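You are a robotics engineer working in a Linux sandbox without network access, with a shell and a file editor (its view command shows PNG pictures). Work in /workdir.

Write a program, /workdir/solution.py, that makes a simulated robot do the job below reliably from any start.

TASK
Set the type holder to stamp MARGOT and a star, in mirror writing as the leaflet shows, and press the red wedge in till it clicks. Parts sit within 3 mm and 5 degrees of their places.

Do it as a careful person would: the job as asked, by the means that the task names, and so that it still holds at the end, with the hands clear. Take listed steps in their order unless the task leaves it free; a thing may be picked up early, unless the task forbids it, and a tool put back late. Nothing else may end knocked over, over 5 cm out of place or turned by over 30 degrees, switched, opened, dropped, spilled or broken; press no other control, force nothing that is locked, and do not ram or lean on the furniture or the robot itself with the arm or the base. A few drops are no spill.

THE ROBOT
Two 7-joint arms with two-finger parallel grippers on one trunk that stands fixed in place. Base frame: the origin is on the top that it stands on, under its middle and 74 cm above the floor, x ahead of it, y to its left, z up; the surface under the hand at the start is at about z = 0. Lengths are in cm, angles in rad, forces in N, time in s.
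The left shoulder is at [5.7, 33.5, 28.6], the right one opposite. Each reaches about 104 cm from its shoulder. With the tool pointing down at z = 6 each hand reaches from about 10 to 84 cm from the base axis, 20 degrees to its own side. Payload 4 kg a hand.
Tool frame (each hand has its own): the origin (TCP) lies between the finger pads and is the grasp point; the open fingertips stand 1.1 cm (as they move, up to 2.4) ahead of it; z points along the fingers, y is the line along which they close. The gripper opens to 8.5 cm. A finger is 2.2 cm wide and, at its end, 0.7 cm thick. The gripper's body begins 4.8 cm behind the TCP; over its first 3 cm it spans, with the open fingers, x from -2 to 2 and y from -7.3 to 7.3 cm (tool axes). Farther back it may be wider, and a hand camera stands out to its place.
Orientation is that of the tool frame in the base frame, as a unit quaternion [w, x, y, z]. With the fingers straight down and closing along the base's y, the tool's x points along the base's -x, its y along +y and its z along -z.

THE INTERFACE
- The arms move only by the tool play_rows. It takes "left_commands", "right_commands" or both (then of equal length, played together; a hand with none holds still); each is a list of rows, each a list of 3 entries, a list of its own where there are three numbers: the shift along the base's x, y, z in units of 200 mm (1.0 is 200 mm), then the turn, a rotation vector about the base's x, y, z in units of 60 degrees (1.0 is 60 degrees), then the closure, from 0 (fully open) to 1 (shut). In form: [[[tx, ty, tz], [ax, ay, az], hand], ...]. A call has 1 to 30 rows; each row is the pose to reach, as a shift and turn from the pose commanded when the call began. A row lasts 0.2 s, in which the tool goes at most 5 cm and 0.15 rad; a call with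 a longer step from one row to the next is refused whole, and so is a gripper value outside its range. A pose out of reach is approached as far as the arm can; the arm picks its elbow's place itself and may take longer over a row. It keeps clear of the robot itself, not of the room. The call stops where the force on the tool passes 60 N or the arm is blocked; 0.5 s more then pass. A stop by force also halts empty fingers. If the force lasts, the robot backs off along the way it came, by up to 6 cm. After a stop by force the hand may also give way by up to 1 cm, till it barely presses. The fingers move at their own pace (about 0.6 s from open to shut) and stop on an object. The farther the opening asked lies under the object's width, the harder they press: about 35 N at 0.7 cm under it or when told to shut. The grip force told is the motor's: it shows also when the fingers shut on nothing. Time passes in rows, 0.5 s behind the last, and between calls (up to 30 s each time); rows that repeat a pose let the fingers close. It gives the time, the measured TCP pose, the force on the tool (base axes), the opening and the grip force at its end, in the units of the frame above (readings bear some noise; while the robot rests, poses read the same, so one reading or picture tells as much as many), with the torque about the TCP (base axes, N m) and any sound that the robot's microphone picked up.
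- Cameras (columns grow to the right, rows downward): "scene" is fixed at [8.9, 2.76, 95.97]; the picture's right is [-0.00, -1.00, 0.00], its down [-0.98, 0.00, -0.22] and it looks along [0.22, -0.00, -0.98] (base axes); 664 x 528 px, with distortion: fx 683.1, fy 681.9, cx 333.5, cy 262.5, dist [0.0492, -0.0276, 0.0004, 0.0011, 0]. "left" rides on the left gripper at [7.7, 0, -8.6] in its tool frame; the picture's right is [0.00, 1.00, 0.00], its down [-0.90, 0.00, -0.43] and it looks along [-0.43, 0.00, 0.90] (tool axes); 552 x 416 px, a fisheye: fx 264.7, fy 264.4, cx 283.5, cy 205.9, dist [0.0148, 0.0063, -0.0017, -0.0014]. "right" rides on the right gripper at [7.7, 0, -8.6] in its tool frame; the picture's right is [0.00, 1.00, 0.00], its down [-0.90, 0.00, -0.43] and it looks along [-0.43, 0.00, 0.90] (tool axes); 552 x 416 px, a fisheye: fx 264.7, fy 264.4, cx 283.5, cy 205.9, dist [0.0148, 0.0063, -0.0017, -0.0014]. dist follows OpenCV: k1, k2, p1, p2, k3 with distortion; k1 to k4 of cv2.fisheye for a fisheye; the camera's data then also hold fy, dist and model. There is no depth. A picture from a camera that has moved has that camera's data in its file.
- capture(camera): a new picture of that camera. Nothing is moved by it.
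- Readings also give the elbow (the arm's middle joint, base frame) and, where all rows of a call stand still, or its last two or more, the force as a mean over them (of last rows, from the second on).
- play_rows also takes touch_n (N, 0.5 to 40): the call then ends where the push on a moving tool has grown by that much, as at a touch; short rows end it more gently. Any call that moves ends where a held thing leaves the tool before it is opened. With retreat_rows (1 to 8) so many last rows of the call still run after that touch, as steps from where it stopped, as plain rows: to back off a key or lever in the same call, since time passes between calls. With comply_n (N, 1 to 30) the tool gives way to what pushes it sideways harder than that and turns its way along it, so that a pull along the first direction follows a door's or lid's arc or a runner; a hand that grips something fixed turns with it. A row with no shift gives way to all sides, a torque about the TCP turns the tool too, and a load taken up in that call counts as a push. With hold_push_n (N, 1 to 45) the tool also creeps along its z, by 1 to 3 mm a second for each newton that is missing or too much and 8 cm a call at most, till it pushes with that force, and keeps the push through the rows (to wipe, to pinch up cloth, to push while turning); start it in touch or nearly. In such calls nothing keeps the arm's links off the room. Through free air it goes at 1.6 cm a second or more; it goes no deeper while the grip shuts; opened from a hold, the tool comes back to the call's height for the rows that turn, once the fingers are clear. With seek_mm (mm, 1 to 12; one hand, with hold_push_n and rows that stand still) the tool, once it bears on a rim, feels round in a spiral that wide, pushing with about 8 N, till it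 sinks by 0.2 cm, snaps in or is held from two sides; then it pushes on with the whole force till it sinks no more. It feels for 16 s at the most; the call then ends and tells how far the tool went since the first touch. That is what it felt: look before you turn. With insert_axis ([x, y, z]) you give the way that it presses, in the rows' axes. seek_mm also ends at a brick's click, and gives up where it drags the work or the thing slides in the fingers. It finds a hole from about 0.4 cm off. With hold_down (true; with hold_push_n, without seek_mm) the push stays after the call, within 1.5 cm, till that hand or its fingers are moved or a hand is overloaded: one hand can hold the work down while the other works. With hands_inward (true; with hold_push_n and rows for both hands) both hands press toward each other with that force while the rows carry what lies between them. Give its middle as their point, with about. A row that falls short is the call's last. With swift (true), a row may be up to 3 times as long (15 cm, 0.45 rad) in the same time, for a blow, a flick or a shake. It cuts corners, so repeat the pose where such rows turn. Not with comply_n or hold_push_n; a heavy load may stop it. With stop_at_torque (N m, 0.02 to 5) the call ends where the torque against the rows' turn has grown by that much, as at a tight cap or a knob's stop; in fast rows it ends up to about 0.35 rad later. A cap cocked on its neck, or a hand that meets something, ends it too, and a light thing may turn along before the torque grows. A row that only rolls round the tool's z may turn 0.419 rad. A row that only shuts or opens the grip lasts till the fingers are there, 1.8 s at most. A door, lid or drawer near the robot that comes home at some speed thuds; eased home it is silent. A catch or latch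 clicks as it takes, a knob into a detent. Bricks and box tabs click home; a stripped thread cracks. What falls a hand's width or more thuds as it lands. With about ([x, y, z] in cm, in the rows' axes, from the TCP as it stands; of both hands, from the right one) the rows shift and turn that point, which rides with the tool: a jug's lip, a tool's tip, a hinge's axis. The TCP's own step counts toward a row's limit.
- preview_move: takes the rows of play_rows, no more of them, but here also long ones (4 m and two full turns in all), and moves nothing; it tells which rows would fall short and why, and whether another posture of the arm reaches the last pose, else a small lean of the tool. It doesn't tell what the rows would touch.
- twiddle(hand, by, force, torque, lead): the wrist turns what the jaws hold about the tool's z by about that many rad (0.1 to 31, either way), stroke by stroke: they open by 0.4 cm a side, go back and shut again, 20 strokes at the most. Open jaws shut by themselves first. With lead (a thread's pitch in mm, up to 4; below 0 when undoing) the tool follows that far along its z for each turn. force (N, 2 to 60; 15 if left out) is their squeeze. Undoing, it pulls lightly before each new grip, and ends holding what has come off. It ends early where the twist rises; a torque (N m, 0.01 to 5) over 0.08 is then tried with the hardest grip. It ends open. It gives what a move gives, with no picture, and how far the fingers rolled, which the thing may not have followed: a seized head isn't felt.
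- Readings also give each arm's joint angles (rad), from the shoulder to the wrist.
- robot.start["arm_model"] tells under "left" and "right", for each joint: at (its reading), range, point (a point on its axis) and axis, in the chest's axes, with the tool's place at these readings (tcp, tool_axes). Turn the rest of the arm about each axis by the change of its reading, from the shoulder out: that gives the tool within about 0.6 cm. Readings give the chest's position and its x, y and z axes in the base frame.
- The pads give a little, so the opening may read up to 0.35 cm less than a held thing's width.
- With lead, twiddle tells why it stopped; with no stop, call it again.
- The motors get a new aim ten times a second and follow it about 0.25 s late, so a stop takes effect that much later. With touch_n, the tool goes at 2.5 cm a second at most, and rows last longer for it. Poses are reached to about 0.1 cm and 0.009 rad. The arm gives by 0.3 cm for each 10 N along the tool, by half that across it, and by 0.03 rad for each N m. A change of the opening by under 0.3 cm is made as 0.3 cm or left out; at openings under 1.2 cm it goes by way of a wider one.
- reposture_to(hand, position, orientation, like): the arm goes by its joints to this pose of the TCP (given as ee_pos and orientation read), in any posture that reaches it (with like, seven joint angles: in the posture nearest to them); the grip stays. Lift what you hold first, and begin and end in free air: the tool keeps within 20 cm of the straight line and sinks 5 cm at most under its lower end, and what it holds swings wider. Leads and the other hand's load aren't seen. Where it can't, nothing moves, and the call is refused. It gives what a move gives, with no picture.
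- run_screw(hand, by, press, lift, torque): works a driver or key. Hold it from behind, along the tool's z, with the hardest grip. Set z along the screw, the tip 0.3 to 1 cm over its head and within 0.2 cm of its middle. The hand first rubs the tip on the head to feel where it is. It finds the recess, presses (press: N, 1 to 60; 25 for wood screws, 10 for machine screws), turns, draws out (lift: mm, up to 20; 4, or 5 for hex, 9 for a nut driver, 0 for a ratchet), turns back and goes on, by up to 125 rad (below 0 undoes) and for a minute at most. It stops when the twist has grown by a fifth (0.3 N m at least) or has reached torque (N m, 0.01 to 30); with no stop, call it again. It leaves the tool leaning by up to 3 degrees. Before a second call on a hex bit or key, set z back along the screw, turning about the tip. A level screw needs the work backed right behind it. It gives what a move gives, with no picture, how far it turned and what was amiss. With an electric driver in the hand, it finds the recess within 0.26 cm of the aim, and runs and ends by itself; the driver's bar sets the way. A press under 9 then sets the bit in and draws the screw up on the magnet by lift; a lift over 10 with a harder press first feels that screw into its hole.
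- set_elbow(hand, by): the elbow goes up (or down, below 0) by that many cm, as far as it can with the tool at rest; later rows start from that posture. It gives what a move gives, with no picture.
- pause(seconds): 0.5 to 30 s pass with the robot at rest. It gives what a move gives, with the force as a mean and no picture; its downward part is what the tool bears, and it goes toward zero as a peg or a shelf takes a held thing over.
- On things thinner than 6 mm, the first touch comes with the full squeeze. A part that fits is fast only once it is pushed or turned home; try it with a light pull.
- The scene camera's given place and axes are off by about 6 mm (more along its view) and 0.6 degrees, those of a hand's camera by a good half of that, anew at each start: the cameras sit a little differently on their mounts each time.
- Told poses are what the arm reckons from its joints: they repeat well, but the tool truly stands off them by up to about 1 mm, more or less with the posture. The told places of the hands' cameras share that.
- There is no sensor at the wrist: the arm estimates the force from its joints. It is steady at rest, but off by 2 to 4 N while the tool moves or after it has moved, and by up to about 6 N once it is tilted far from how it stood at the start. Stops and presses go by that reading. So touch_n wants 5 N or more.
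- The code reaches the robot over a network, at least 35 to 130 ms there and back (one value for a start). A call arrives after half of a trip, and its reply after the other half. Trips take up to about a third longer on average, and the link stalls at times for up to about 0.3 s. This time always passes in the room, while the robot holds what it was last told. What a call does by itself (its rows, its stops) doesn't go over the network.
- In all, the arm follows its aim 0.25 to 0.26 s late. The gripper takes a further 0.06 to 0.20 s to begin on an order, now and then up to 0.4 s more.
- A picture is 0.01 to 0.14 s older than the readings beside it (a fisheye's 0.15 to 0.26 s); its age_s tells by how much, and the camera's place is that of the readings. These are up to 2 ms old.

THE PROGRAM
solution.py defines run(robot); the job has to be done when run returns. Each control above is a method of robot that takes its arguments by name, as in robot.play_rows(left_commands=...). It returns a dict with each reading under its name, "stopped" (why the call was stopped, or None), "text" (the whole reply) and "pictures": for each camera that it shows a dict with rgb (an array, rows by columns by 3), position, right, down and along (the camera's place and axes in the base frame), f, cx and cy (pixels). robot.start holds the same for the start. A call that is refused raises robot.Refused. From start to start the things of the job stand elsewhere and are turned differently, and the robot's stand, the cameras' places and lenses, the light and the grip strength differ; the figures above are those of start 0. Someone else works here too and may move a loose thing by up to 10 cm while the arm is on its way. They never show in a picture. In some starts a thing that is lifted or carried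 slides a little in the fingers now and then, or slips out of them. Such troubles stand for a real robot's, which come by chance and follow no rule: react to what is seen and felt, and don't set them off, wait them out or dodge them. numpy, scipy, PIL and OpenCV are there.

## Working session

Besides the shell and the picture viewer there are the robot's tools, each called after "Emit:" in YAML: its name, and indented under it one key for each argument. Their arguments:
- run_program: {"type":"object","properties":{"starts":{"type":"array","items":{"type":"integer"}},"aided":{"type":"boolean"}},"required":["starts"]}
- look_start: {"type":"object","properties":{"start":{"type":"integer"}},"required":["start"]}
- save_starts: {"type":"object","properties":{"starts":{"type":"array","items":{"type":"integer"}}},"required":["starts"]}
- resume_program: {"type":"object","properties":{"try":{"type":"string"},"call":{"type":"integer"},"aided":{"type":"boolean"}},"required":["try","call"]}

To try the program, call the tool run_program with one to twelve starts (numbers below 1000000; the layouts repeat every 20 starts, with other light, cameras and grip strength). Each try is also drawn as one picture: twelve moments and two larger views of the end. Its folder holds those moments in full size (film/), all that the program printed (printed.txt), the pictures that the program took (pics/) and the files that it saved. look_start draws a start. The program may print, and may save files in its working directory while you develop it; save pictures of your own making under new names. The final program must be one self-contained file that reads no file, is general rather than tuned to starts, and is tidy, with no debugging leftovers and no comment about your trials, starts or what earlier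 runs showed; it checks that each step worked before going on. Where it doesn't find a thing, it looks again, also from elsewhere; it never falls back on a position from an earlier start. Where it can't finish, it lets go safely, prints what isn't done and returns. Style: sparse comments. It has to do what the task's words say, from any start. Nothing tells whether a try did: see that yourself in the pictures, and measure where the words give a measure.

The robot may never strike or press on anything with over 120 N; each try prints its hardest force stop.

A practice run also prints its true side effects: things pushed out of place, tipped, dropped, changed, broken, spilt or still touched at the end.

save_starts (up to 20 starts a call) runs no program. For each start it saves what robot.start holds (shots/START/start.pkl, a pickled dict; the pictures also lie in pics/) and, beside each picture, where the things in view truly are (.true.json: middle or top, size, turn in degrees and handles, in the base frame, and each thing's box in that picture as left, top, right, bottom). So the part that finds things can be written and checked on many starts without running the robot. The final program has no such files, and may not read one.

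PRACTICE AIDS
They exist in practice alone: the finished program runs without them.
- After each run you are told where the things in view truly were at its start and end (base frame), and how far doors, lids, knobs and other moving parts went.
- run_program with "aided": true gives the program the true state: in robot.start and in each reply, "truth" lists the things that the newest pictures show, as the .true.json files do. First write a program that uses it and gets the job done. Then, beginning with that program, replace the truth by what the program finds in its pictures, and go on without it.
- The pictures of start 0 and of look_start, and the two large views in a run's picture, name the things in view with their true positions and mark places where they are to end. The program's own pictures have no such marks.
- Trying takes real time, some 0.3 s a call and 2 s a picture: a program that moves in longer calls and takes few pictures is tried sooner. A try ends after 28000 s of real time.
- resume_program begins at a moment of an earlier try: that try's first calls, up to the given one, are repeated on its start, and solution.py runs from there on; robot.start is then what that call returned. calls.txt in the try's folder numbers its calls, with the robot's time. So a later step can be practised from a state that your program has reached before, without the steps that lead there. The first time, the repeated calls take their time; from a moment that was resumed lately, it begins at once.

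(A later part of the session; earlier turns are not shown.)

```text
  439s [293-296] p46 lower_into left [35.34 -1.74  4.52] 0.70 -> 2.46  
  441s [299-299] p47 track_holder . -> True  holder err [17.23 -0.03] 179.9 
  441s [299-299] p47 measure_held left . M [0.1  0.   2.47] -> ([-0.26 -0.06  2.47] [-0.77  0.    0.  ])  
  446s [299-302] p47 lower_into left [35.44 -1.91  4.52] 0.70 -> 2.45  
M: the M does not go into the holder
  456s [303-308] p47 put_down left [41.1  18.2   1.25] -> None  
  456s [303-308] p47 free_hand -> None  
Not done: M, spacer, wedge (the M could not be set).
  468s [308-310] p47 park left -> None  
clock 468 calls 310 pics 47 real 934

start 108: the program ran to its end; ended at 438 s after 252 calls; force stops 0; side effects: none; picture: runs/014_start108/film.png
truly, at the start (base frame, cm): type holder middle [27.5, 4.7, 1.0], turned -106.0 degrees; blank spacer middle [13.3, 2.6, 1.1], turned 60.0 degrees; star type middle [10.8, -5.1, 1.3], turned -71.0 degrees; letter t type middle [16.8, -12.6, 1.3], turned 24.0 degrees; letter o type middle [26.6, -13.1, 1.3], turned -176.0 degrees; letter g type middle [33.1, 28.8, 1.3], turned 84.0 degrees; letter r type middle [38.0, -3.4, 1.3], turned 27.0 degrees; letter a type middle [23.4, -27.4, 1.3], turned 126.0 degrees; letter m type middle [37.8, 18.6, 1.3], turned 80.0 degrees; blank spacer middle [22.9, -35.1, 1.1], turned 91.0 degrees; locking wedge middle [10.3, -23.9, 0.7], turned -123.0 degrees; name stamp leaflet middle [51.1, -6.7, 13.3], turned -89.0 degrees; letter l type middle [33.0, -20.5, 1.3], turned -90.0 degrees; letter k type middle [16.0, 21.5, 1.3], turned -90.0 degrees; brown leather ring middle [33.0, 42.9, 0.5], turned -90.0 degrees
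truly, at the end (base frame, cm): type holder middle [27.6, 5.1, 1.0], turned -106.0 degrees; blank spacer middle [28.4, 7.8, 1.9], turned 74.0 degrees; star type middle [27.9, 6.1, 2.1], turned -106.0 degrees; letter t type middle [27.4, 4.4, 2.1], turned -106.0 degrees; letter o type middle [27.0, 2.7, 2.1], turned -106.0 degrees; letter g type middle [26.4, 0.9, 2.1], turned -106.0 degrees; letter r type middle [26.0, -0.7, 2.1], turned -106.0 degrees; letter a type middle [25.5, -2.4, 2.1], turned -106.0 degrees; letter m type middle [24.9, -4.4, 2.1], turned -106.0 degrees; blank spacer middle [24.5, -6.1, 1.9], turned 74.0 degrees; locking wedge middle [24.1, -7.6, 1.9], turned 74.0 degrees; cream leather ring middle [25.5, 42.9, 0.5], turned -90.0 degrees; brown leather ring middle [33.0, 42.9, 0.5], turned -90.0 degrees; brown leather ring middle [18.0, 42.9, 0.5], turned -90.0 degrees
r [-0.   -0.17] 0.3 M(13.32, 0.05, 2.1)0/0 spacer(15.07, 0.13, 1.9)-180/0 
      [215] reposture_to left stop=None heard=None at [5.59, -20.83, 14.97] F [2.0, 2.1, -1.4] open 4.49 
  361s [216-217] p37 inspect left wedge@[ 10.24 -23.82   0.7 ]/57 lying r3.56 -> .  truth wedge d[-0.06  0.08  0.  ] yaw -123.0 tilt 90 
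  361s [213-217] p37 study wedge@[ 10.21 -23.85   0.7 ]/-123 lying r3.56 -> None  truth wedge d[-0.09  0.05  0.  ] yaw -123.0 tilt 90 
  361s [217-217] p37 choose wedge@[ 10.21 -23.85   0.7 ]/-123 lying r3.56 9 -> (left [ 11.1  -22.49   2.84] [-2.14  0.    1.63] [ 20.  -24.    1.1])  
  370s [219-220] p38 inspect left wedge@[ 10.08 -23.86   0.7 ]/-123 lying r3.56 -> .  truth wedge d[-0.22  0.04  0.  ] yaw -123.0 tilt 90 
  375s [220-224] p38 grab left wedge@[ 10.08 -23.86   0.7 ]/-110 lying r3.56 [ 10.97 -22.5    2.84] -> None  
      [225] reposture_to left stop=None heard=None at [23.31, -19.49, 15.05] F [-0.5, 0.6, -1.4] open 2.79 
  391s [224-230] p38 put_down left [ 20.  -24.    1.1] -> None  
  396s [231-232] p39 inspect left wedge@[ 20.   -24.07   1.1 ]/55 r4.38 -> .  truth wedge d[-0.1   0.03  0.  ] yaw 55.0 tilt 0 
  396s [230-232] p39 study wedge@[ 20.   -24.08   1.1 ]/55 r4.38 -> None  truth wedge d[-0.1   0.02  0.  ] yaw 55.0 tilt 0 
  396s [232-232] p39 choose wedge@[ 20.   -24.08   1.1 ]/55 r4.38 9 -> (left [ 20.   -24.08   3.72] [0.   0.   2.62] None)  
      [234] reposture_to left stop=None heard=None at [26.94, 18.59, 40.29] F [-0.2, -2.3, -0.3] open 4.0 
      [235] reposture_to left stop=None heard=None at [20.01, -24.16, 15.01] F [0.3, 0.9, 0.3] open 3.96 
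  414s [236-237] p40 inspect left wedge@[ 19.95 -24.04   1.1 ]/55 r4.38 -> .  truth wedge d[-0.15  0.06  0.  ] yaw 55.0 tilt 0 
  419s [237-241] p40 grab left wedge@[ 19.95 -24.04   1.1 ]/-125 r4.38 [ 19.95 -24.04   3.72] -> None  
  421s [243-243] p41 track_holder . -> True  holder err [-0.01 -0.19] 0.4 
  421s [243-243] p41 measure_held left . wedge [0.   0.   2.62] -> ([-0.12 -0.09  3.19] [0. 0. 0.])  
  428s [243-246] p41 lower_into left [24.02 -7.42  5.09] 0.70 -> -0.09  
      [247] play_rows left stop=None heard=snap at [23.99, -7.51, 4.89] F [-3.2, 2.2, 22.3] open 2.79 
  430s [246-248] p41 press left -> None  
  433s [250-251] p42 in_place left 9 -> True  holder err [-0.11 -0.18] 0.3 spacer(14.97, 0.11, 1.9)-180/0 wedge(16.52, 0.14, 1.9)-180/0 
The row is set and the wedge has clicked.
  438s [251-252] p42 park left -> None  
clock 438 calls 252 pics 42 real 853

start 109: the program ran to its end; ended at 488 s after 263 calls; force stops 0; side effects: none; picture: runs/014_start109/film.png
truly, at the start (base frame, cm): type holder middle [45.3, -35.1, 1.0], turned 17.0 degrees; blank spacer middle [26.2, 7.1, 1.1], turned -112.0 degrees; star type middle [23.5, -3.3, 1.3], turned 111.0 degrees; letter t type middle [25.5, -8.2, 1.3], turned 6.0 degrees; letter o type middle [38.5, -14.4, 1.3], turned 140.0 degrees; letter g type middle [34.4, -6.1, 1.3], turned 0.0 degrees; letter r type middle [24.4, 17.1, 1.3], turned 82.0 degrees; letter a type middle [30.4, -1.1, 1.3], turned -83.0 degrees; letter m type middle [37.0, 1.5, 1.3], turned -24.0 degrees; blank spacer middle [41.5, -5.5, 1.1], turned 94.0 degrees; locking wedge middle [42.2, 10.0, 0.7], turned 146.0 degrees; name stamp leaflet middle [56.5, -1.7, 13.3], turned -87.0 degrees;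 letter l type middle [43.0, -20.5, 1.3], turned -90.0 degrees; letter k type middle [26.0, 21.5, 1.3], turned -90.0 degrees; brown leather ring middle [43.0, 42.9, 0.5], turned -90.0 degrees; cream leather ring middle [35.5, 42.9, 0.5], turned -90.0 degrees
truly, at the end (base frame, cm): type holder middle [45.2, -35.1, 1.0], turned 18.0 degrees; blank spacer middle [56.4, -31.5, 1.9], turned -162.0 degrees; star type middle [44.2, -35.4, 2.1], turned 18.0 degrees; letter t type middle [46.0, -34.9, 2.1], turned 18.0 degrees; letter o type middle [47.6, -34.3, 2.1], turned 18.0 degrees; letter g type middle [49.4, -33.8, 2.1], turned 18.0 degrees; letter r type middle [51.0, -33.2, 2.1], turned 18.0 degrees; letter a type middle [52.7, -32.7, 2.1], turned 18.0 degrees; letter m type middle [54.7, -32.1, 2.1], turned 18.0 degrees; blank spacer middle [42.6, -35.9, 1.9], turned 18.0 degrees; locking wedge middle [35.0, 9.1, 0.7], turned 147.0 degrees; brown leather ring middle [28.0, 42.9, 0.5], turned -90.0 degrees; cream leather ring middle [35.5, 42.9, 0.5], turned -90.0 degrees
lying r5.23 -> None  truth wedge d[ 0.06 -0.06  0.  ] yaw 147.0 tilt 90 
  446s [242-242] p63 choose wedge@[35.06  9.04  0.7 ]/146 lying r5.23 9 -> (right [36.42  8.14  2.84] [ 2.14 -0.    1.63] [23.   6.   1.1])  
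  451s [243-244] p64 inspect right wedge@[35.06  9.04  0.7 ]/146 lying r5.23 -> None  truth wedge d[ 0.06 -0.06  0.  ] yaw 147.0 tilt 90 
  453s [244-246] p65 look_from [35.06  9.04  0.7 ] 27 -> .  
  453s [244-246] p65 search . -> None  L K spacer wedge missing set() 
  458s [247-248] p66 inspect right wedge@[35.05  8.99  0.7 ]/146 lying r4.68 -> .  truth wedge d[ 0.05 -0.11  0.  ] yaw 147.0 tilt 90 
  458s [246-248] p66 study wedge@[35.05  8.99  0.7 ]/146 lying r4.68 -> None  truth wedge d[ 0.05 -0.11  0.  ] yaw 147.0 tilt 90 
  458s [248-248] p66 choose wedge@[35.05  8.99  0.7 ]/146 lying r4.68 9 -> (right [36.4   8.08  2.84] [2.14 0.   1.63] [35.  15.   1.1])  
  462s [249-250] p67 inspect right wedge@[35.05  8.99  0.7 ]/146 lying r4.68 -> None  truth wedge d[ 0.05 -0.11  0.  ] yaw 147.0 tilt 90 
  464s [250-252] p68 look_from [35.05  8.99  0.7 ] 27 -> .  
  464s [250-252] p68 search . -> None  L K spacer wedge missing set() 
  468s [253-254] p69 inspect right wedge@[35.07  8.98  0.7 ]/146 lying r4.93 -> .  truth wedge d[ 0.07 -0.12  0.  ] yaw 147.0 tilt 90 
  468s [252-254] p69 study wedge@[35.07  8.98  0.7 ]/146 lying r4.93 -> None  truth wedge d[ 0.07 -0.12  0.  ] yaw 147.0 tilt 90 
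  468s [254-254] p69 choose wedge@[35.07  8.98  0.7 ]/146 lying r4.93 9 -> (right [36.42  8.06  2.84] [2.14 0.   1.63] [35.  15.   1.1])  
  473s [255-256] p70 inspect right wedge@[35.07  8.98  0.7 ]/146 lying r4.93 -> None  truth wedge d[ 0.07 -0.12  0.  ] yaw 147.0 tilt 90 
  475s [256-258] p71 look_from [35.07  8.98  0.7 ] 27 -> .  
  475s [256-258] p71 search . -> None  L K spacer wedge missing set() 
  479s [259-260] p72 inspect right wedge@[35.03  9.01  0.7 ]/147 lying r5.23 -> .  truth wedge d[ 0.03 -0.09  0.  ] yaw 147.0 tilt 90 
  479s [258-260] p72 study wedge@[35.03  9.01  0.7 ]/147 lying r5.23 -> None  truth wedge d[ 0.03 -0.09  0.  ] yaw 147.0 tilt 90 
  479s [260-260] p72 choose wedge@[35.03  9.01  0.7 ]/147 lying r5.23 9 -> (right [36.39  8.11  2.84] [2.14 0.   1.63] [23.   6.   1.1])  
  484s [261-262] p73 inspect right wedge@[35.03  9.01  0.7 ]/147 lying r5.23 -> None  truth wedge d[ 0.03 -0.09  0.  ] yaw 147.0 tilt 90 
Not done: wedge (the wedge could not be set).
  488s [262-263] p73 park right -> None  
clock 488 calls 263 pics 73 real 954

start 111: the program ran to its end; ended at 291 s after 168 calls; force stops 0; side effects: none; picture: runs/014_start111/film.png
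truly, at the start (base frame, cm): type holder middle [21.5, 3.3, 1.0], turned 135.0 degrees; blank spacer middle [31.0, 24.7, 1.1], turned -113.0 degrees; star type middle [24.0, -25.4, 1.3], turned 104.0 degrees; letter t type middle [24.6, 20.5, 1.3], turned 90.0 degrees; letter o type middle [34.0, -23.9, 1.3], turned -152.0 degrees; letter g type middle [4.2, 7.2, 1.3], turned 150.0 degrees; letter r type middle [23.7, 32.0, 1.3], turned -117.0 degrees; letter a type middle [38.5, -11.3, 1.3], turned 102.0 degrees; letter m type middle [36.8, 21.0, 1.3], turned 177.0 degrees; blank spacer middle [15.3, -22.8, 1.1], turned 119.0 degrees; locking wedge middle [40.6, 10.3, 0.7], turned 150.0 degrees; name stamp leaflet middle [55.8, 2.2, 13.3], turned -89.0 degrees; letter l type middle [38.0, -15.5, 1.3], turned -90.0 degrees; brown leather ring middle [38.0, 47.9, 0.5], turned -90.0 degrees; letter k type middle [21.0, 26.5, 1.3], turned -90.0 degrees; cream leather ring middle [30.5, 47.9, 0.5], turned -90.0 degrees
truly, at the end (base frame, cm): type holder middle [21.5, 3.3, 1.0], turned 135.0 degrees; blank spacer middle [23.4, 1.4, 1.9], turned -45.0 degrees; star type middle [22.2, 2.6, 2.1], turned 135.0 degrees; letter t type middle [20.9, 3.8, 2.1], turned 135.0 degrees; letter o type middle [19.7, 5.1, 2.1], turned -45.0 degrees; letter g type middle [18.4, 6.5, 2.1], turned 135.0 degrees; letter r type middle [17.2, 7.7, 2.1], turned 135.0 degrees; letter a type middle [42.0, -10.3, 1.1], turned 77.0 degrees; letter m type middle [36.8, 21.0, 1.3], turned 177.0 degrees; blank spacer middle [15.3, -22.8, 1.1], turned 119.0 degrees; locking wedge middle [40.6, 10.3, 0.7], turned 150.0 degrees; letter k type middle [21.0, 26.5, 1.3], turned -90.0 degrees
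R@[23.66 31.97  1.25]/-117 r0.99 -> None  truth K d[ 2.66  5.47 -0.05] yaw -90.0 tilt 0 
  213s [123-123] p26 choose R@[29.78 37.46  1.25]/-108 r0.99 5 -> (left [29.97 38.04  3.43] [-0.61 -0.    2.18] [29.   24.    1.25])  
      [125] reposture_to right stop=None heard=None at [27.04, -23.73, 42.91] F [-0.2, 0.8, 1.1] open 3.4 
      [126] reposture_to right stop=None heard=None at [27.0, -37.04, 44.0] F [1.6, 2.8, 1.2] open 3.4 
  223s [123-127] p26 park right -> None  
  225s [128-129] p27 inspect left R@[29.95 37.7   1.25]/-108 r0.99 -> .  truth R d[-0.05 -0.   -0.05] yaw -108.0 tilt 0 
  231s [129-133] p27 grab left R@[29.95 37.7   1.25]/-108 r0.99 [30.14 38.28  3.43] -> None  
  241s [133-139] p27 put_down left [29.   24.    1.25] -> None  
  241s [139-139] p27 choose R@[29.   24.    1.25]/-108 r0.99 5 -> (left [28.86 23.57  3.72] [0.45 0.   2.47] None)  
  242s [140-141] p28 inspect left R@[28.85 24.    1.25]/-108 r0.99 -> .  truth R d[-0.05 -0.   -0.05] yaw -108.0 tilt 0 
  248s [141-145] p28 grab left R@[28.85 24.    1.25]/-108 r0.99 [28.71 23.57  3.72] -> None  
  252s [147-147] p29 track_holder . -> True  holder err [0.15 0.04] -0.3 
  252s [147-147] p29 measure_held left . R [0.45 0.   2.47] -> ([-0.35  0.01  2.47] [-0.87 -0.    0.  ])  
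  262s [147-154] p29 lower_into left [16.38  8.43  4.52] 0.70 -> -0.01  
  266s [157-158] p30 in_place left 5 -> True  holder err [0.15 0.07] -0.4 G(7.8, -0.07, 2.1)0/0 R(9.5, -0.07, 2.1)0/0 
  266s [158-158] p30 choose A@[ 38.44 -11.34   1.25]/102 r1.00 6 -> (left [ 38.38 -11.05   3.72] [0.3  0.   2.47] None)  
  269s [159-160] p31 inspect left A@[ 38.43 -11.25   1.25]/102 r1.00 -> .  truth A d[-0.07  0.05 -0.05] yaw 102.0 tilt 0 
  275s [160-164] p31 grab left A@[ 38.43 -11.25   1.25]/102 r1.00 [ 38.37 -10.95   3.72] !! the part has slipped
A: the part has slipped
      [165] play_rows left stop=stopped in row 1 (left hand): the held thing left the tool; the commanded pose is now the measured one heard=None at [38.36, -10.88, 8.12] F [1.0, 1.5, 0.2] open 1.36 
  275s [164-165] p31 free_hand !! stopped in row 1 (left hand): the held thing left the tool; the commanded pose is now the measured one
Not done: A, M, spacer, wedge (stopped in row 1 (left hand): the held thing left the tool; the commanded pose is now the measured one).
      [167] reposture_to left stop=None heard=None at [27.01, 36.99, 43.94] F [0.7, -0.1, 0.2] open 3.36 
  291s [165-168] p31 park left -> None  
clock 291 calls 168 pics 31 real 567

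start 114: the program ran to its end; ended at 435 s after 269 calls; force stops 0; side effects: none; picture: runs/014_start114/film.png
truly, at the start (base frame, cm): type holder middle [26.1, -0.9, 1.0], turned -90.0 degrees; blank spacer middle [21.2, 4.6, 1.1], turned 13.0 degrees; star type middle [14.0, -2.1, 1.3], turned 13.0 degrees; letter t type middle [36.5, 24.9, 1.3], turned 71.0 degrees; letter o type middle [6.4, -13.0, 1.3], turned -93.0 degrees; letter g type middle [8.3, 0.7, 1.3], turned 173.0 degrees; letter r type middle [28.2, 27.5, 1.3], turned -163.0 degrees; letter a type middle [20.6, -16.2, 1.3], turned 30.0 degrees; letter m type middle [33.9, -8.7, 1.3], turned -55.0 degrees; blank spacer middle [7.5, -18.0, 1.1], turned -69.0 degrees; locking wedge middle [20.7, -1.7, 0.7], turned 90.0 degrees; name stamp leaflet middle [48.8, 0.7, 13.3], turned -94.0 degrees; letter l type middle [33.0, -15.5, 1.3], turned -90.0 degrees; letter k type middle [16.0, 26.5, 1.3], turned -90.0 degrees
truly, at the end (base frame, cm): type holder middle [26.1, -0.9, 1.0], turned -90.0 degrees; blank spacer middle [26.1, 1.8, 1.9], turned 90.0 degrees; star type middle [26.1, 0.1, 2.1], turned -90.0 degrees; letter t type middle [26.1, -1.7, 2.1], turned -90.0 degrees; letter o type middle [26.1, -3.4, 2.1], turned -90.0 degrees; letter g type middle [26.1, -5.3, 2.1], turned -90.0 degrees; letter r type middle [26.1, -7.0, 2.1], turned -90.0 degrees; letter a type middle [26.1, -8.8, 2.1], turned -90.0 degrees; letter m type middle [26.1, -10.9, 2.1], turned -90.0 degrees; blank spacer middle [26.1, -12.6, 1.9], turned -90.0 degrees; locking wedge middle [26.1, -14.1, 1.9], turned -90.0 degrees; cream leather ring middle [25.5, 47.9, 0.5], turned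 -90.0 degrees
] yaw 90.0 tilt 90 
  347s [212-216] p38 grab left wedge@[20.09 -2.91  0.7 ]/91 lying r5.15 [20.11 -4.54  2.84] -> None  
      [218] reposture_to left stop=None heard=None at [27.69, 16.6, 21.05] F [0.4, -0.1, -0.5] open 2.79 
      [219] reposture_to left stop=None heard=None at [14.35, 11.87, 15.04] F [1.2, -1.5, 0.5] open 2.79 
  366s [216-224] p38 put_down left [20.  12.   1.1] -> None  
      [226] reposture_to left stop=None heard=None at [20.03, 10.9, 14.99] F [1.2, -0.2, 2.1] open 4.47 
  375s [227-228] p39 inspect left wedge@[20.08 12.17  1.1 ]/2 r4.06 -> .  truth wedge d[-0.02  0.17  0.  ] yaw -178.0 tilt 0 
  375s [224-228] p39 study wedge@[20.08 12.17  1.1 ]/2 r4.06 -> None  truth wedge d[-0.02  0.17  0.  ] yaw -178.0 tilt 0 
  375s [228-228] p39 choose wedge@[20.08 12.17  1.1 ]/2 r4.06 9 -> (left [20.08 12.17  3.72] [0.   0.   2.62] None)  
  379s [229-230] p40 inspect left wedge@[20.09 12.1   1.1 ]/2 r4.06 -> .  truth wedge d[-0.01  0.1   0.  ] yaw -178.0 tilt 0 
  386s [230-234] p40 grab left wedge@[20.09 12.1   1.1 ]/-178 r4.06 [20.09 12.1   3.72] -> None  
  389s [236-236] p41 track_holder . -> True  holder err [-0.05  0.07] -0.2 
  389s [236-236] p41 measure_held left . wedge [0.   0.   2.62] -> ([-0.16  0.    2.8 ] [0. 0. 0.])  
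  396s [236-241] p41 lower_into left [ 26.1  -14.16   4.7 ] 0.70 -> 0.93  
  399s [244-244] p42 track_holder . -> True  holder err [-0.07  0.05] -0.2 
  399s [244-244] p42 measure_held left . wedge [0.   0.   2.62] -> ([-0.06  0.01  2.67] [0. 0. 0.])  
  404s [244-247] p42 lower_into left [ 26.11 -14.04   4.57] 0.70 -> 1.06  
  406s [250-250] p43 track_holder . -> True  holder err [-0.03  0.06] -0.2 
  406s [250-250] p43 measure_held left . wedge [0.   0.   2.62] -> ([-0.04  0.    2.67] [0. 0. 0.])  
  411s [250-253] p43 lower_into left [ 26.15 -14.06   4.57] 0.70 -> 0.91  
  414s [256-256] p44 track_holder . -> True  holder err [-0.08  0.06] -0.2 
  414s [256-256] p44 measure_held left . wedge [0.   0.   2.62] -> ([-0.08 -0.01  2.66] [0. 0. 0.])  
  425s [256-263] p44 lower_into left [ 26.06 -14.05   4.56] 0.70 -> 0.06  
      [264] play_rows left stop=None heard=snap at [26.1, -14.03, 4.51] F [-1.1, 6.9, 19.2] open 2.79 
  428s [263-265] p44 press left -> None  
  431s [267-268] p45 in_place left 9 -> True  holder err [-0.06  0.07] -0.2 spacer(15.05, -0.0, 1.9)0/0 wedge(16.55, -0.0, 1.9)0/0 
The row is set and the wedge has clicked.
  435s [268-269] p45 park left -> None  
clock 435 calls 269 pics 45 real 898
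```

```bash
cd /workdir/runs; for s in 100 101 102 103 104 106 107 108 109 111 114; do echo "== $s"; grep -v -E 'choose|track_holder . -> True|measure_held|in_place.*True|grab.*None|inspect.*-> \.|stop=None heard=None|park|look_from|study|calibrate|get_bearings|put_down|search|free_hand -> None' 014_start$s/printed.txt | grep -v -E 'lower_into.*-> -?0\.[01]' | cut -c1-190 | head -14; done
```

```text
== 100
  303s [188-191] p36 lower_into left [35.23 -6.53  4.75] 0.70 -> 0.75  
      [195] play_rows left stop=None heard=snap at [35.24, -6.44, 4.52] F [-2.3, 5.5, 18.8] open 2.81 
  309s [191-196] p36 press left -> None  
The row is set and the wedge has clicked.
clock 315 calls 200 pics 37 real 687
== 101
  260s [162-169] p31 lower_into right [34.65 10.95  4.05] 0.70 -> 0.46  
  320s [200-203] p37 lower_into left [34.76 11.65  4.86] 0.70 -> 0.87  
  331s [206-211] p38 lower_into left [34.75 11.53  4.73] 0.70 -> -0.21  
  337s [211-216] p38 press left -> None  
The row is set and the wedge has clicked.
clock 343 calls 220 pics 39 real 719
== 102
      [55] play_rows left stop=stopped in row 1 (left hand): the held thing left the tool; the commanded pose is now the measured one heard=None at [27.21, -8.82, 8.19] F [0.2, -1.4, -4.0] o
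T: the part has slipped
T: the T is not to be found
T: the T is not to be found
Not done: T, O, G, R, A, M, spacer, wedge (the T could not be set).
clock 335 calls 154 pics 51 real 635
== 103
left_ee_pos: [21.42, 25.97, 25.36]
left_orientation: [0.002, 0.001, 1.0, 0.001]
left_ft_force: [-0.3, 0.9, 0.0]
left_moment: [-0.05, -0.03, -0.16]
left_opening: 3.45
left_finger_force: 0.0
left_joint angles: [2.077, 0.649, 2.475, 2.292, -0.391, 1.398, -2.566]
left_elbow: [-4.99, 9.61, 61
      [10] REFUSED reposture_to it found no way there; nothing moved
      [11] REFUSED reposture_to it found no way there; nothing moved
  68s [27-32] p6 lower_into right [29.5  -9.21  4.33] 0.70 -> 0.21  
  364s [200-207] p35 lower_into right [31.32  4.47  4.26] 0.70 -> 1.34  
  372s [210-213] p36 lower_into right [31.34  4.86  4.88] 0.70 -> -0.47  
  404s [223-224] p39 inspect left wedge@[ 17.33 -30.59   0.7 ]/53 lying r4.05 -> None  truth wedge d[2.13 6.01 0.  ] yaw 51.0 tilt 90 
== 104
  133s [65-72] p13 lower_into left [ 22.98 -17.36   4.52] 0.70 -> 0.34  
  394s [226-227] p38 inspect right wedge@[  4.13 -21.78   0.7 ]/53 lying r5.30 -> None  truth wedge d[0.03 0.12 0.  ] yaw 53.0 tilt 90 
  402s [229-230] p39 inspect left wedge@[32.09 45.96  1.1 ]/39 r4.39 -> None  truth red leather ring d[-0.91 -0.54  0.6 ] yaw -90.0 tilt 0 
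      [240] REFUSED reposture_to it found no way there; nothing moved
      [241] REFUSED reposture_to it found no way there; nothing moved
      [242] REFUSED reposture_to it found no way there; nothing moved
wedge: the wedge is not to be found
  574s [302-303] p67 inspect right wedge@[  3.79 -21.7    0.7 ]/57 lying r5.03 -> None  truth wedge d[-0.31  0.2   0.  ] yaw 53.0 tilt 90 
  677s [350-355] p75 lower_into left [21.44 -3.81  4.6 ] 0.70 -> 1.06  
  685s [358-361] p76 lower_into left [21.42 -3.85  4.59] 0.70 -> 0.98  
  692s [364-367] p77 lower_into left [21.39 -3.83  4.62] 0.70 -> 0.96  
  700s [370-373] p78 lower_into left [21.47 -3.84  4.59] 0.70 -> 1.00  
  708s [376-379] p79 lower_into left [21.36 -3.94  4.57] 0.70 -> 1.09  
  716s [382-385] p80 lower_into left [21.53 -3.94  4.55] 0.70 -> 1.05  
== 106
  68s [28-31] p6 lower_into left [ 17.7  -10.91   4.46] 0.70 -> 1.06  
  76s [34-37] p7 lower_into left [ 17.36 -10.97   4.14] 0.70 -> 0.37  
  86s [42-43] p9 inspect left star@[ 18.28 -33.66   1.25]/-150 r0.97 -> None  truth star d[-4.52  7.04 -0.05] yaw -2.0 tilt 0 
      [57] REFUSED reposture_to it found no way there; nothing moved
      [58] REFUSED reposture_to it found no way there; nothing moved
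      [59] REFUSED reposture_to it found no way there; nothing moved
star: it found no way there; nothing moved
  380s [216-219] p37 lower_into left [ 31.21 -10.01   3.55] 0.70 -> 0.94  
  388s [222-225] p38 lower_into left [ 31.13 -10.     3.9 ] 0.70 -> 0.58  
  480s [268-273] p46 lower_into left [31.47 -9.85  4.38] 0.70 -> 0.22  
      [274] play_rows left stop=None heard=snap at [31.53, -9.89, 4.47] F [-1.0, 3.7, 18.0] open 2.8 
  483s [273-275] p46 press left -> None  
The row is set and the wedge has clicked.
clock 489 calls 279 pics 47 real 920
== 107
  259s [147-150] p28 lower_into left [35.39 -1.74  4.52] 0.70 -> 2.47  
  271s [153-160] p29 lower_into left [35.4  -1.76  4.52] 0.70 -> 2.46  
  277s [163-166] p30 lower_into left [35.38 -1.73  4.52] 0.70 -> 2.46  
  288s [169-176] p31 lower_into left [35.39 -1.81  4.52] 0.70 -> 2.46  
  297s [179-184] p32 lower_into left [35.26 -1.74  4.52] 0.70 -> 2.42  
  308s [187-194] p33 lower_into left [35.33 -1.88  4.52] 0.70 -> 2.44  
M: the M does not go into the holder
  340s [208-215] p35 lower_into left [35.45 -1.76  4.52] 0.70 -> 2.49  
  348s [218-223] p36 lower_into left [35.48 -1.76  4.52] 0.70 -> 2.47  
  355s [226-229] p37 lower_into left [35.42 -1.73  4.52] 0.70 -> 2.48  
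  361s [232-235] p38 lower_into left [35.48 -1.81  4.52] 0.70 -> 2.48  
  370s [238-243] p39 lower_into left [35.31 -1.78  4.52] 0.70 -> 2.47  
  376s [246-249] p40 lower_into left [35.37 -1.94  4.52] 0.70 -> 2.44  
M: the M does not go into the holder
== 108
  308s [178-181] p31 lower_into left [24.64 -5.13  4.52] 0.70 -> 0.45  
      [247] play_rows left stop=None heard=snap at [23.99, -7.51, 4.89] F [-3.2, 2.2, 22.3] open 2.79 
  430s [246-248] p41 press left -> None  
The row is set and the wedge has clicked.
clock 438 calls 252 pics 42 real 853
== 109
  304s [155-162] p29 lower_into right [ 57.42 -31.22   4.24] 0.70 -> 0.25  
  342s [183-184] p34 inspect right wedge@[35.11  8.93  0.7 ]/146 lying r5.14 -> None  truth wedge d[ 0.11 -0.17  0.  ] yaw 147.0 tilt 90 
  353s [189-190] p37 inspect right wedge@[35.05  8.99  0.7 ]/146 lying r4.99 -> None  truth wedge d[ 0.05 -0.11  0.  ] yaw 147.0 tilt 90 
  364s [195-196] p40 inspect right wedge@[35.04  9.06  0.7 ]/147 lying r5.69 -> None  truth wedge d[ 0.04 -0.04  0.  ] yaw 147.0 tilt 90 
  375s [201-202] p43 inspect right wedge@[35.06  8.99  0.7 ]/146 lying r5.08 -> None  truth wedge d[ 0.06 -0.11  0.  ] yaw 147.0 tilt 90 
  385s [207-208] p46 inspect right wedge@[35.07  8.99  0.7 ]/147 lying r4.90 -> None  truth wedge d[ 0.07 -0.11  0.  ] yaw 147.0 tilt 90 
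  397s [213-214] p49 inspect right wedge@[35.04  9.02  0.7 ]/147 lying r5.35 -> None  truth wedge d[ 0.04 -0.08  0.  ] yaw 147.0 tilt 90 
  408s [219-220] p52 inspect right wedge@[35.06  8.99  0.7 ]/146 lying r5.02 -> None  truth wedge d[ 0.06 -0.11  0.  ] yaw 147.0 tilt 90 
  419s [225-226] p55 inspect right wedge@[35.07  8.99  0.7 ]/146 lying r4.70 -> None  truth wedge d[ 0.07 -0.11  0.  ] yaw 147.0 tilt 90 
  429s [231-232] p58 inspect right wedge@[35.04  9.01  0.7 ]/147 lying r5.38 -> None  truth wedge d[ 0.04 -0.09  0.  ] yaw 147.0 tilt 90 
  440s [237-238] p61 inspect right wedge@[35.04  8.97  0.7 ]/146 lying r4.57 -> None  truth wedge d[ 0.04 -0.13  0.  ] yaw 147.0 tilt 90 
  451s [243-244] p64 inspect right wedge@[35.06  9.04  0.7 ]/146 lying r5.23 -> None  truth wedge d[ 0.06 -0.06  0.  ] yaw 147.0 tilt 90 
  462s [249-250] p67 inspect right wedge@[35.05  8.99  0.7 ]/146 lying r4.68 -> None  truth wedge d[ 0.05 -0.11  0.  ] yaw 147.0 tilt 90 
  473s [255-256] p70 inspect right wedge@[35.07  8.98  0.7 ]/146 lying r4.93 -> None  truth wedge d[ 0.07 -0.12  0.  ] yaw 147.0 tilt 90 
== 111
  65s [28-28] p7 track_holder . -> False  holder err [0.08 0.02] -0.3 
  75s [30-35] p8 lower_into right [22.29  2.52  4.9 ] 0.70 -> -0.42  
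  213s [122-123] p26 inspect right R@[23.66 31.97  1.25]/-117 r0.99 -> None  truth K d[ 2.66  5.47 -0.05] yaw -90.0 tilt 0 
  275s [160-164] p31 grab left A@[ 38.43 -11.25   1.25]/102 r1.00 [ 38.37 -10.95   3.72] !! the part has slipped
A: the part has slipped
      [165] play_rows left stop=stopped in row 1 (left hand): the held thing left the tool; the commanded pose is now the measured one heard=None at [38.36, -10.88, 8.12] F [1.0, 1.5, 0.2] o
  275s [164-165] p31 free_hand !! stopped in row 1 (left hand): the held thing left the tool; the commanded pose is now the measured one
Not done: A, M, spacer, wedge (stopped in row 1 (left hand): the held thing left the tool; the commanded pose is now the measured one).
clock 291 calls 168 pics 31 real 567
== 114
  396s [236-241] p41 lower_into left [ 26.1  -14.16   4.7 ] 0.70 -> 0.93  
  404s [244-247] p42 lower_into left [ 26.11 -14.04   4.57] 0.70 -> 1.06  
  411s [250-253] p43 lower_into left [ 26.15 -14.06   4.57] 0.70 -> 0.91  
      [264] play_rows left stop=None heard=snap at [26.1, -14.03, 4.51] F [-1.1, 6.9, 19.2] open 2.79 
  428s [263-265] p44 press left -> None  
The row is set and the wedge has clicked.
clock 435 calls 269 pics 45 real 898
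```

```bash
cd /workdir/src; wc -l *; cat a_base.py b_body.py c_view.py
```

```text
   86 a_base.py
   72 b_body.py
   73 c_view.py
   57 d_room.py
  169 e_fit.py
  172 f_find.py
  218 g_move.py
  130 h_table.py
  534 i_job.py
 1511 total
"""Set a type holder for "MARGOT" and a star, in mirror writing, and lock the row with the red wedge.

Lengths are in cm and angles in rad. A pose is a Pose(p, R) in the base frame.
"""
from collections import namedtuple
from contextlib import suppress
from itertools import product

import cv2
import numpy as np
from scipy import ndimage
from scipy.spatial.transform import Rotation

# The leaflet's order, from the handle on.
ROW = ['spacer', 'star', 'T', 'O', 'G', 'R', 'A', 'M', 'spacer', 'wedge']
TYPE_WIDTH = dict(star=2.2, T=1.4, O=2.0, G=1.8, R=1.6, A=1.9, M=2.3, K=1.6, L=1.3)
SIZE = {name: np.array([width, 2.2, 2.5]) for name, width in TYPE_WIDTH.items()}
SIZE.update(spacer=np.array([1.2, 2.2, 2.2]), wedge=np.array([1.4, 2.8, 2.2]))
REVERSIBLE = ('spacer', 'O', 'wedge')
RELIEF, CHAMFER = 0.13, 0.2

# The holder's frame lies on the table under the channel's handle end; x runs along the channel.
CHANNEL, POCKET, END_WALL, HALF_WIDTH = 17.2, 16.5, 0.8, 2.1
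FLOOR, RIM = 0.8, 2.0

X, Y, Z = np.eye(3)
RNG = np.random.default_rng(0)


class Trouble(Exception):
    """A step did not work and has to be planned anew."""


class Blocked(Trouble):
    """The arm can't do a step in the way that was chosen."""


class Pose(namedtuple('Pose', 'p R')):
    def __matmul__(self, other):
        return Pose(self.p + self.R @ other.p, self.R @ other.R)

    def inverse(self):
        return Pose(-self.R.T @ self.p, self.R.T)

    def at(self, points):
        return self.p + np.asarray(points) @ self.R.T

    def shifted(self, by):
        return Pose(self.p + by, self.R)

    def raised_to(self, z):
        return self.shifted(max(z - self.p[2], 0) * Z)


def turn(vector):
    return Rotation.from_rotvec(vector).as_matrix()


def turn_between(start, end):
    return Rotation.from_matrix(end @ np.swapaxes(start, -1, -2)).as_rotvec()


def unit(v):
    return v / np.maximum(np.linalg.norm(v, axis=-1, keepdims=True), 1e-9)


def bearing(v):
    return np.arctan2(v[1], v[0])


def flat_pose(x, y, z, yaw):
    return Pose(np.array([x, y, z], float), turn(yaw * Z))


def hand_axes(heading, tilt=0.0):
    """Fingers down, the camera looking toward heading; a positive tilt lifts the camera."""
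    return turn(heading * Z) @ turn(tilt * Y) @ np.diag([-1.0, 1.0, -1.0])


def fingertip(opening):
    """How far the fingertips stand ahead of the TCP."""
    return np.sqrt(5.7 ** 2 - (opening / 2 - 0.6) ** 2) - 3.32


def extent(name, R):
    return np.abs(R) @ SIZE[name]


def hand_balls(opening):
    """The gripper as balls (x, y, z, radius) in the tool frame."""
    y, z = opening / 2, fingertip(opening)
    finger = [(x, y + 0.35, z - 0.38, 0.38) for x in (-0.75, 0, 0.75)]
    finger += [(x, y + 0.4, z - 1.4, 0.55) for x in (-0.6, 0.6)]
    finger += [(x, y + 0.65, z - 2.7, 0.8) for x in (-0.5, 0.5)]
    finger += [(x, 0.5 * y + 1.0, z - 5.4, 1.3) for x in (-0.9, 0.9)]
    finger += [(0, y + 1.6, z - 4.5, 1.6), (0, 0.6 * y + 3.7, 0.6 * z - 5.2, 1.6), (0, 0.3 * y + 4.9, -5.5, 1.5),
               (0, 5.8, -7.0, 1.7), (0, 3.4, -8.0, 2.4), (5, 2.2, -17, 3.0)]
    middle = [(0, 0, -8, 3.2), (0, 0, -11.5, 4.0), (8.2, 0, -9.7, 2.2), (5.5, 0, -12, 2.0), (0, 0, -16, 4.5)]
    return np.array(finger + [(a, -b, c, r) for a, b, c, r in finger] + middle)


class Chain:
    """An arm's kinematics, for many postures at once."""
    LINKS = [(1, 3, 0.4, 6.0), (1, 3, 0.6, 6.0), (1, 3, 0.8, 6.0), (1, 3, 1.0, 7.5), (3, 5, 0.25, 5.5),
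             (3, 5, 0.5, 5.0), (3, 5, 0.75, 5.0), (3, 5, 1.0, 6.0), (5, 6, 0.35, 5.0), (5, 6, 0.65, 4.5)]

    def __init__(self, start, side):
        model = start['arm_model'][side]
        chest = Pose(np.array(start['chest position']), np.array(start['chest axes']).T)
        self.zero = np.array(model['at'])
        self.low, self.high = np.array(model['range']).T
        self.points = chest.at(model['point'])
        self.axes = unit(np.array(model['axis']) @ chest.R.T)
        self.cross = np.cross(np.eye(3), self.axes[:, None])
        self.tool = chest @ Pose(np.array(model['tcp']), np.array(model['tool_axes']).T)
        self.column = np.array([[*self.points[1, :2], z, 6.5] for z in (3, 9, 15, 21, 28.5)])

    def forward(self, q):
        angle = (q - self.zero)[:, :, None, None]
        turns = np.eye(3) + np.sin(angle) * self.cross + (1 - np.cos(angle)) * (self.cross @ self.cross)
        R, shift, joints, axes = np.tile(np.eye(3), (len(q), 1, 1)), 0, [], []
        for i, point in enumerate(self.points):
            joints.append(R @ point + shift)
            axes.append(R @ self.axes[i])
            R = R @ turns[:, i]
            shift = joints[-1] - R @ point
        return R @ self.tool.p + shift, R @ self.tool.R, np.stack(joints, 1), np.stack(axes, 1)

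    def toward(self, q, pose, steps, damping=1e-6):
        """Least joint motion to the pose, which is also how the controller follows rows."""
        for _ in range(steps):
            p, R, joints, axes = self.forward(q)
            J = np.concatenate([np.cross(axes, p[:, None] - joints) / 100, axes], 2)
            error = np.concatenate([(pose.p - p) / 100, turn_between(R, pose.R)], 1)
            dq = (J @ np.linalg.solve(J.transpose(0, 2, 1) @ J + damping * np.eye(6), error[..., None]))[..., 0]
            q = q + dq / np.maximum(np.abs(dq).max(1, keepdims=True) / 0.6, 1)
        return q, np.linalg.norm(error, axis=1)

    def postures(self, pose, near):
        seeds = RNG.uniform([-2.6, 0.2, -2.6, 0.8, -1.5, 0.6, -3], [2.6, 1.4, 2.6, 2.3, 1.5, 1.9, 3], (60, 7))
        seeds[:24] = near + np.linspace(0, 1, 24)[:, None] * RNG.normal(0, 0.8, (24, 7))
        q, error = self.toward(seeds, pose, 22, 1e-4)
        q = (q + np.pi) % (2 * np.pi) - np.pi
        return q[(error < 1e-3) & self.comfortable(q)]

    def comfortable(self, q):
        within = np.all((q > self.low + 0.05) & (q < self.high - 0.05), -1)
        return within & (q[..., 3] > 0.45) & (np.abs(q[..., 5]) > 0.25)

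    def balls(self, q, hand):
        p, R, joints, _ = self.forward(q)
        links = np.stack([joints[:, a] * (1 - s) + joints[:, b] * s for a, b, s, _ in self.LINKS], 1)
        centres = np.concatenate([links, p[:, None] + hand[:, :3] @ R.transpose(0, 2, 1)], 1)
        return centres, np.r_[[link[3] for link in self.LINKS], hand[:, 3]]

    def body(self, q, opening):
        centres, radii = self.balls(q[None], hand_balls(opening))
        return np.vstack([np.c_[centres[0], radii], self.column])


# The robot's middle stand: foot, bracket, the pole that leans back, and its head.
MAST = np.array([(3.2 * np.cos(a), 3.2 * np.sin(a), 2.2, 2.6) for a in np.arange(0, 6.2, 0.7)] +
                [(x, y, 8.0, 2.1) for x in np.arange(-11.2, 6, 2.1) for y in (-1.6, 1.6)] +
                [(-0.23 * z, 0, 9.5 + z, 2.6) for z in np.arange(0, 72, 2.6)] + [(-12, 0, 92, 14)])


class View:
    """A camera's picture. mount is that camera's correction (shift, turn), in its own axes."""

    def __init__(self, picture, mount, hiders):
        self.picture, self.mount = picture, mount
        self.rgb = cv2.GaussianBlur(picture['rgb'].astype(np.float32), (0, 0), 0.6)
        self.told = Pose(np.array(picture['position']),
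                         np.stack([picture[k] for k in ('right', 'down', 'along')], 1))
        rows, columns = self.rgb.shape[:2]
        self.clear = np.zeros((rows, columns), np.uint8)
        cv2.circle(self.clear, (round(picture['cx']), round(picture['cy'])), round(1.04 * picture['f']), 1, -1)
        self.clear[:3] = self.clear[-3:] = self.clear[:, :3] = self.clear[:, -3:] = 0
        around = np.linspace(0, 2 * np.pi, 16, endpoint=False)[:, None]
        for ball in hiders:
            ray = ball[:3] - self.told.p
            distance = np.linalg.norm(ray)
            if distance > 1.2 * ball[3] and ray @ self.told.R[:, 2] > -ball[3]:
                a = unit(np.cross(ray, self.told.R[:, 1] + 0.01))
                ring = (np.cos(around) * a + np.sin(around) * np.cross(unit(ray), a)) * 1.1 * ball[3]
                cv2.fillConvexPoly(self.clear, self.pixels(ball[:3] + ring).round().astype(np.int32), 0)

    @property
    def camera(self):
        return self.told @ Pose(self.mount[:3], turn(self.mount[3:]))

    def pixels(self, points):
        c, k = self.picture, [float(v) for v in self.picture['dist']]
        camera = self.camera
        local = ((points - camera.p) @ camera.R).astype(np.float32)
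        radius = np.hypot(local[..., 0], local[..., 1]) + 1e-9
        angle = np.arctan2(radius, local[..., 2])
        if c['model'] != 'fisheye':
            angle, k = np.tan(np.minimum(angle, 1.2)), [k[0], k[1], k[4], 0]
        square = np.minimum(angle * angle, 2.0)
        scale = angle * (1 + square * (k[0] + square * (k[1] + square * (k[2] + square * k[3])))) / radius
        return local[..., :2] * scale[..., None] * np.float32([c['f'], c['fy']]) + np.float32([c['cx'], c['cy']])

    def read(self, image, points, how):
        pixels = self.pixels(points)
        values = cv2.remap(image, pixels.reshape(len(points), -1, 2), None, how)
        return values.reshape(pixels.shape[:-1] + image.shape[2:])

    def colours(self, points):
        return self.read(self.rgb, points, cv2.INTER_CUBIC)

    def shows(self, points):
        return self.read(self.clear, points, cv2.INTER_NEAREST) > 0

    def detail(self, points):
        """Pixels per cm on a level surface there."""
        ray = self.camera.p - points
        return self.picture['f'] * ray[..., 2] / np.sum(ray * ray, -1)

    def at_height(self, point, z):
        ray = point - self.camera.p
        return point + ray * (z - point[2]) / ray[2]


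def level_grid(x0, x1, y0, y1, pitch, z):
    x, y = np.meshgrid(np.arange(x0, x1, pitch), np.arange(y0, y1, pitch), indexing='ij')
    return np.stack([x, y, np.full_like(x, z, dtype=float)], -1)


def morph(image, how, size):
    return cv2.morphologyEx(image, how, np.ones((size, size), np.uint8))
```

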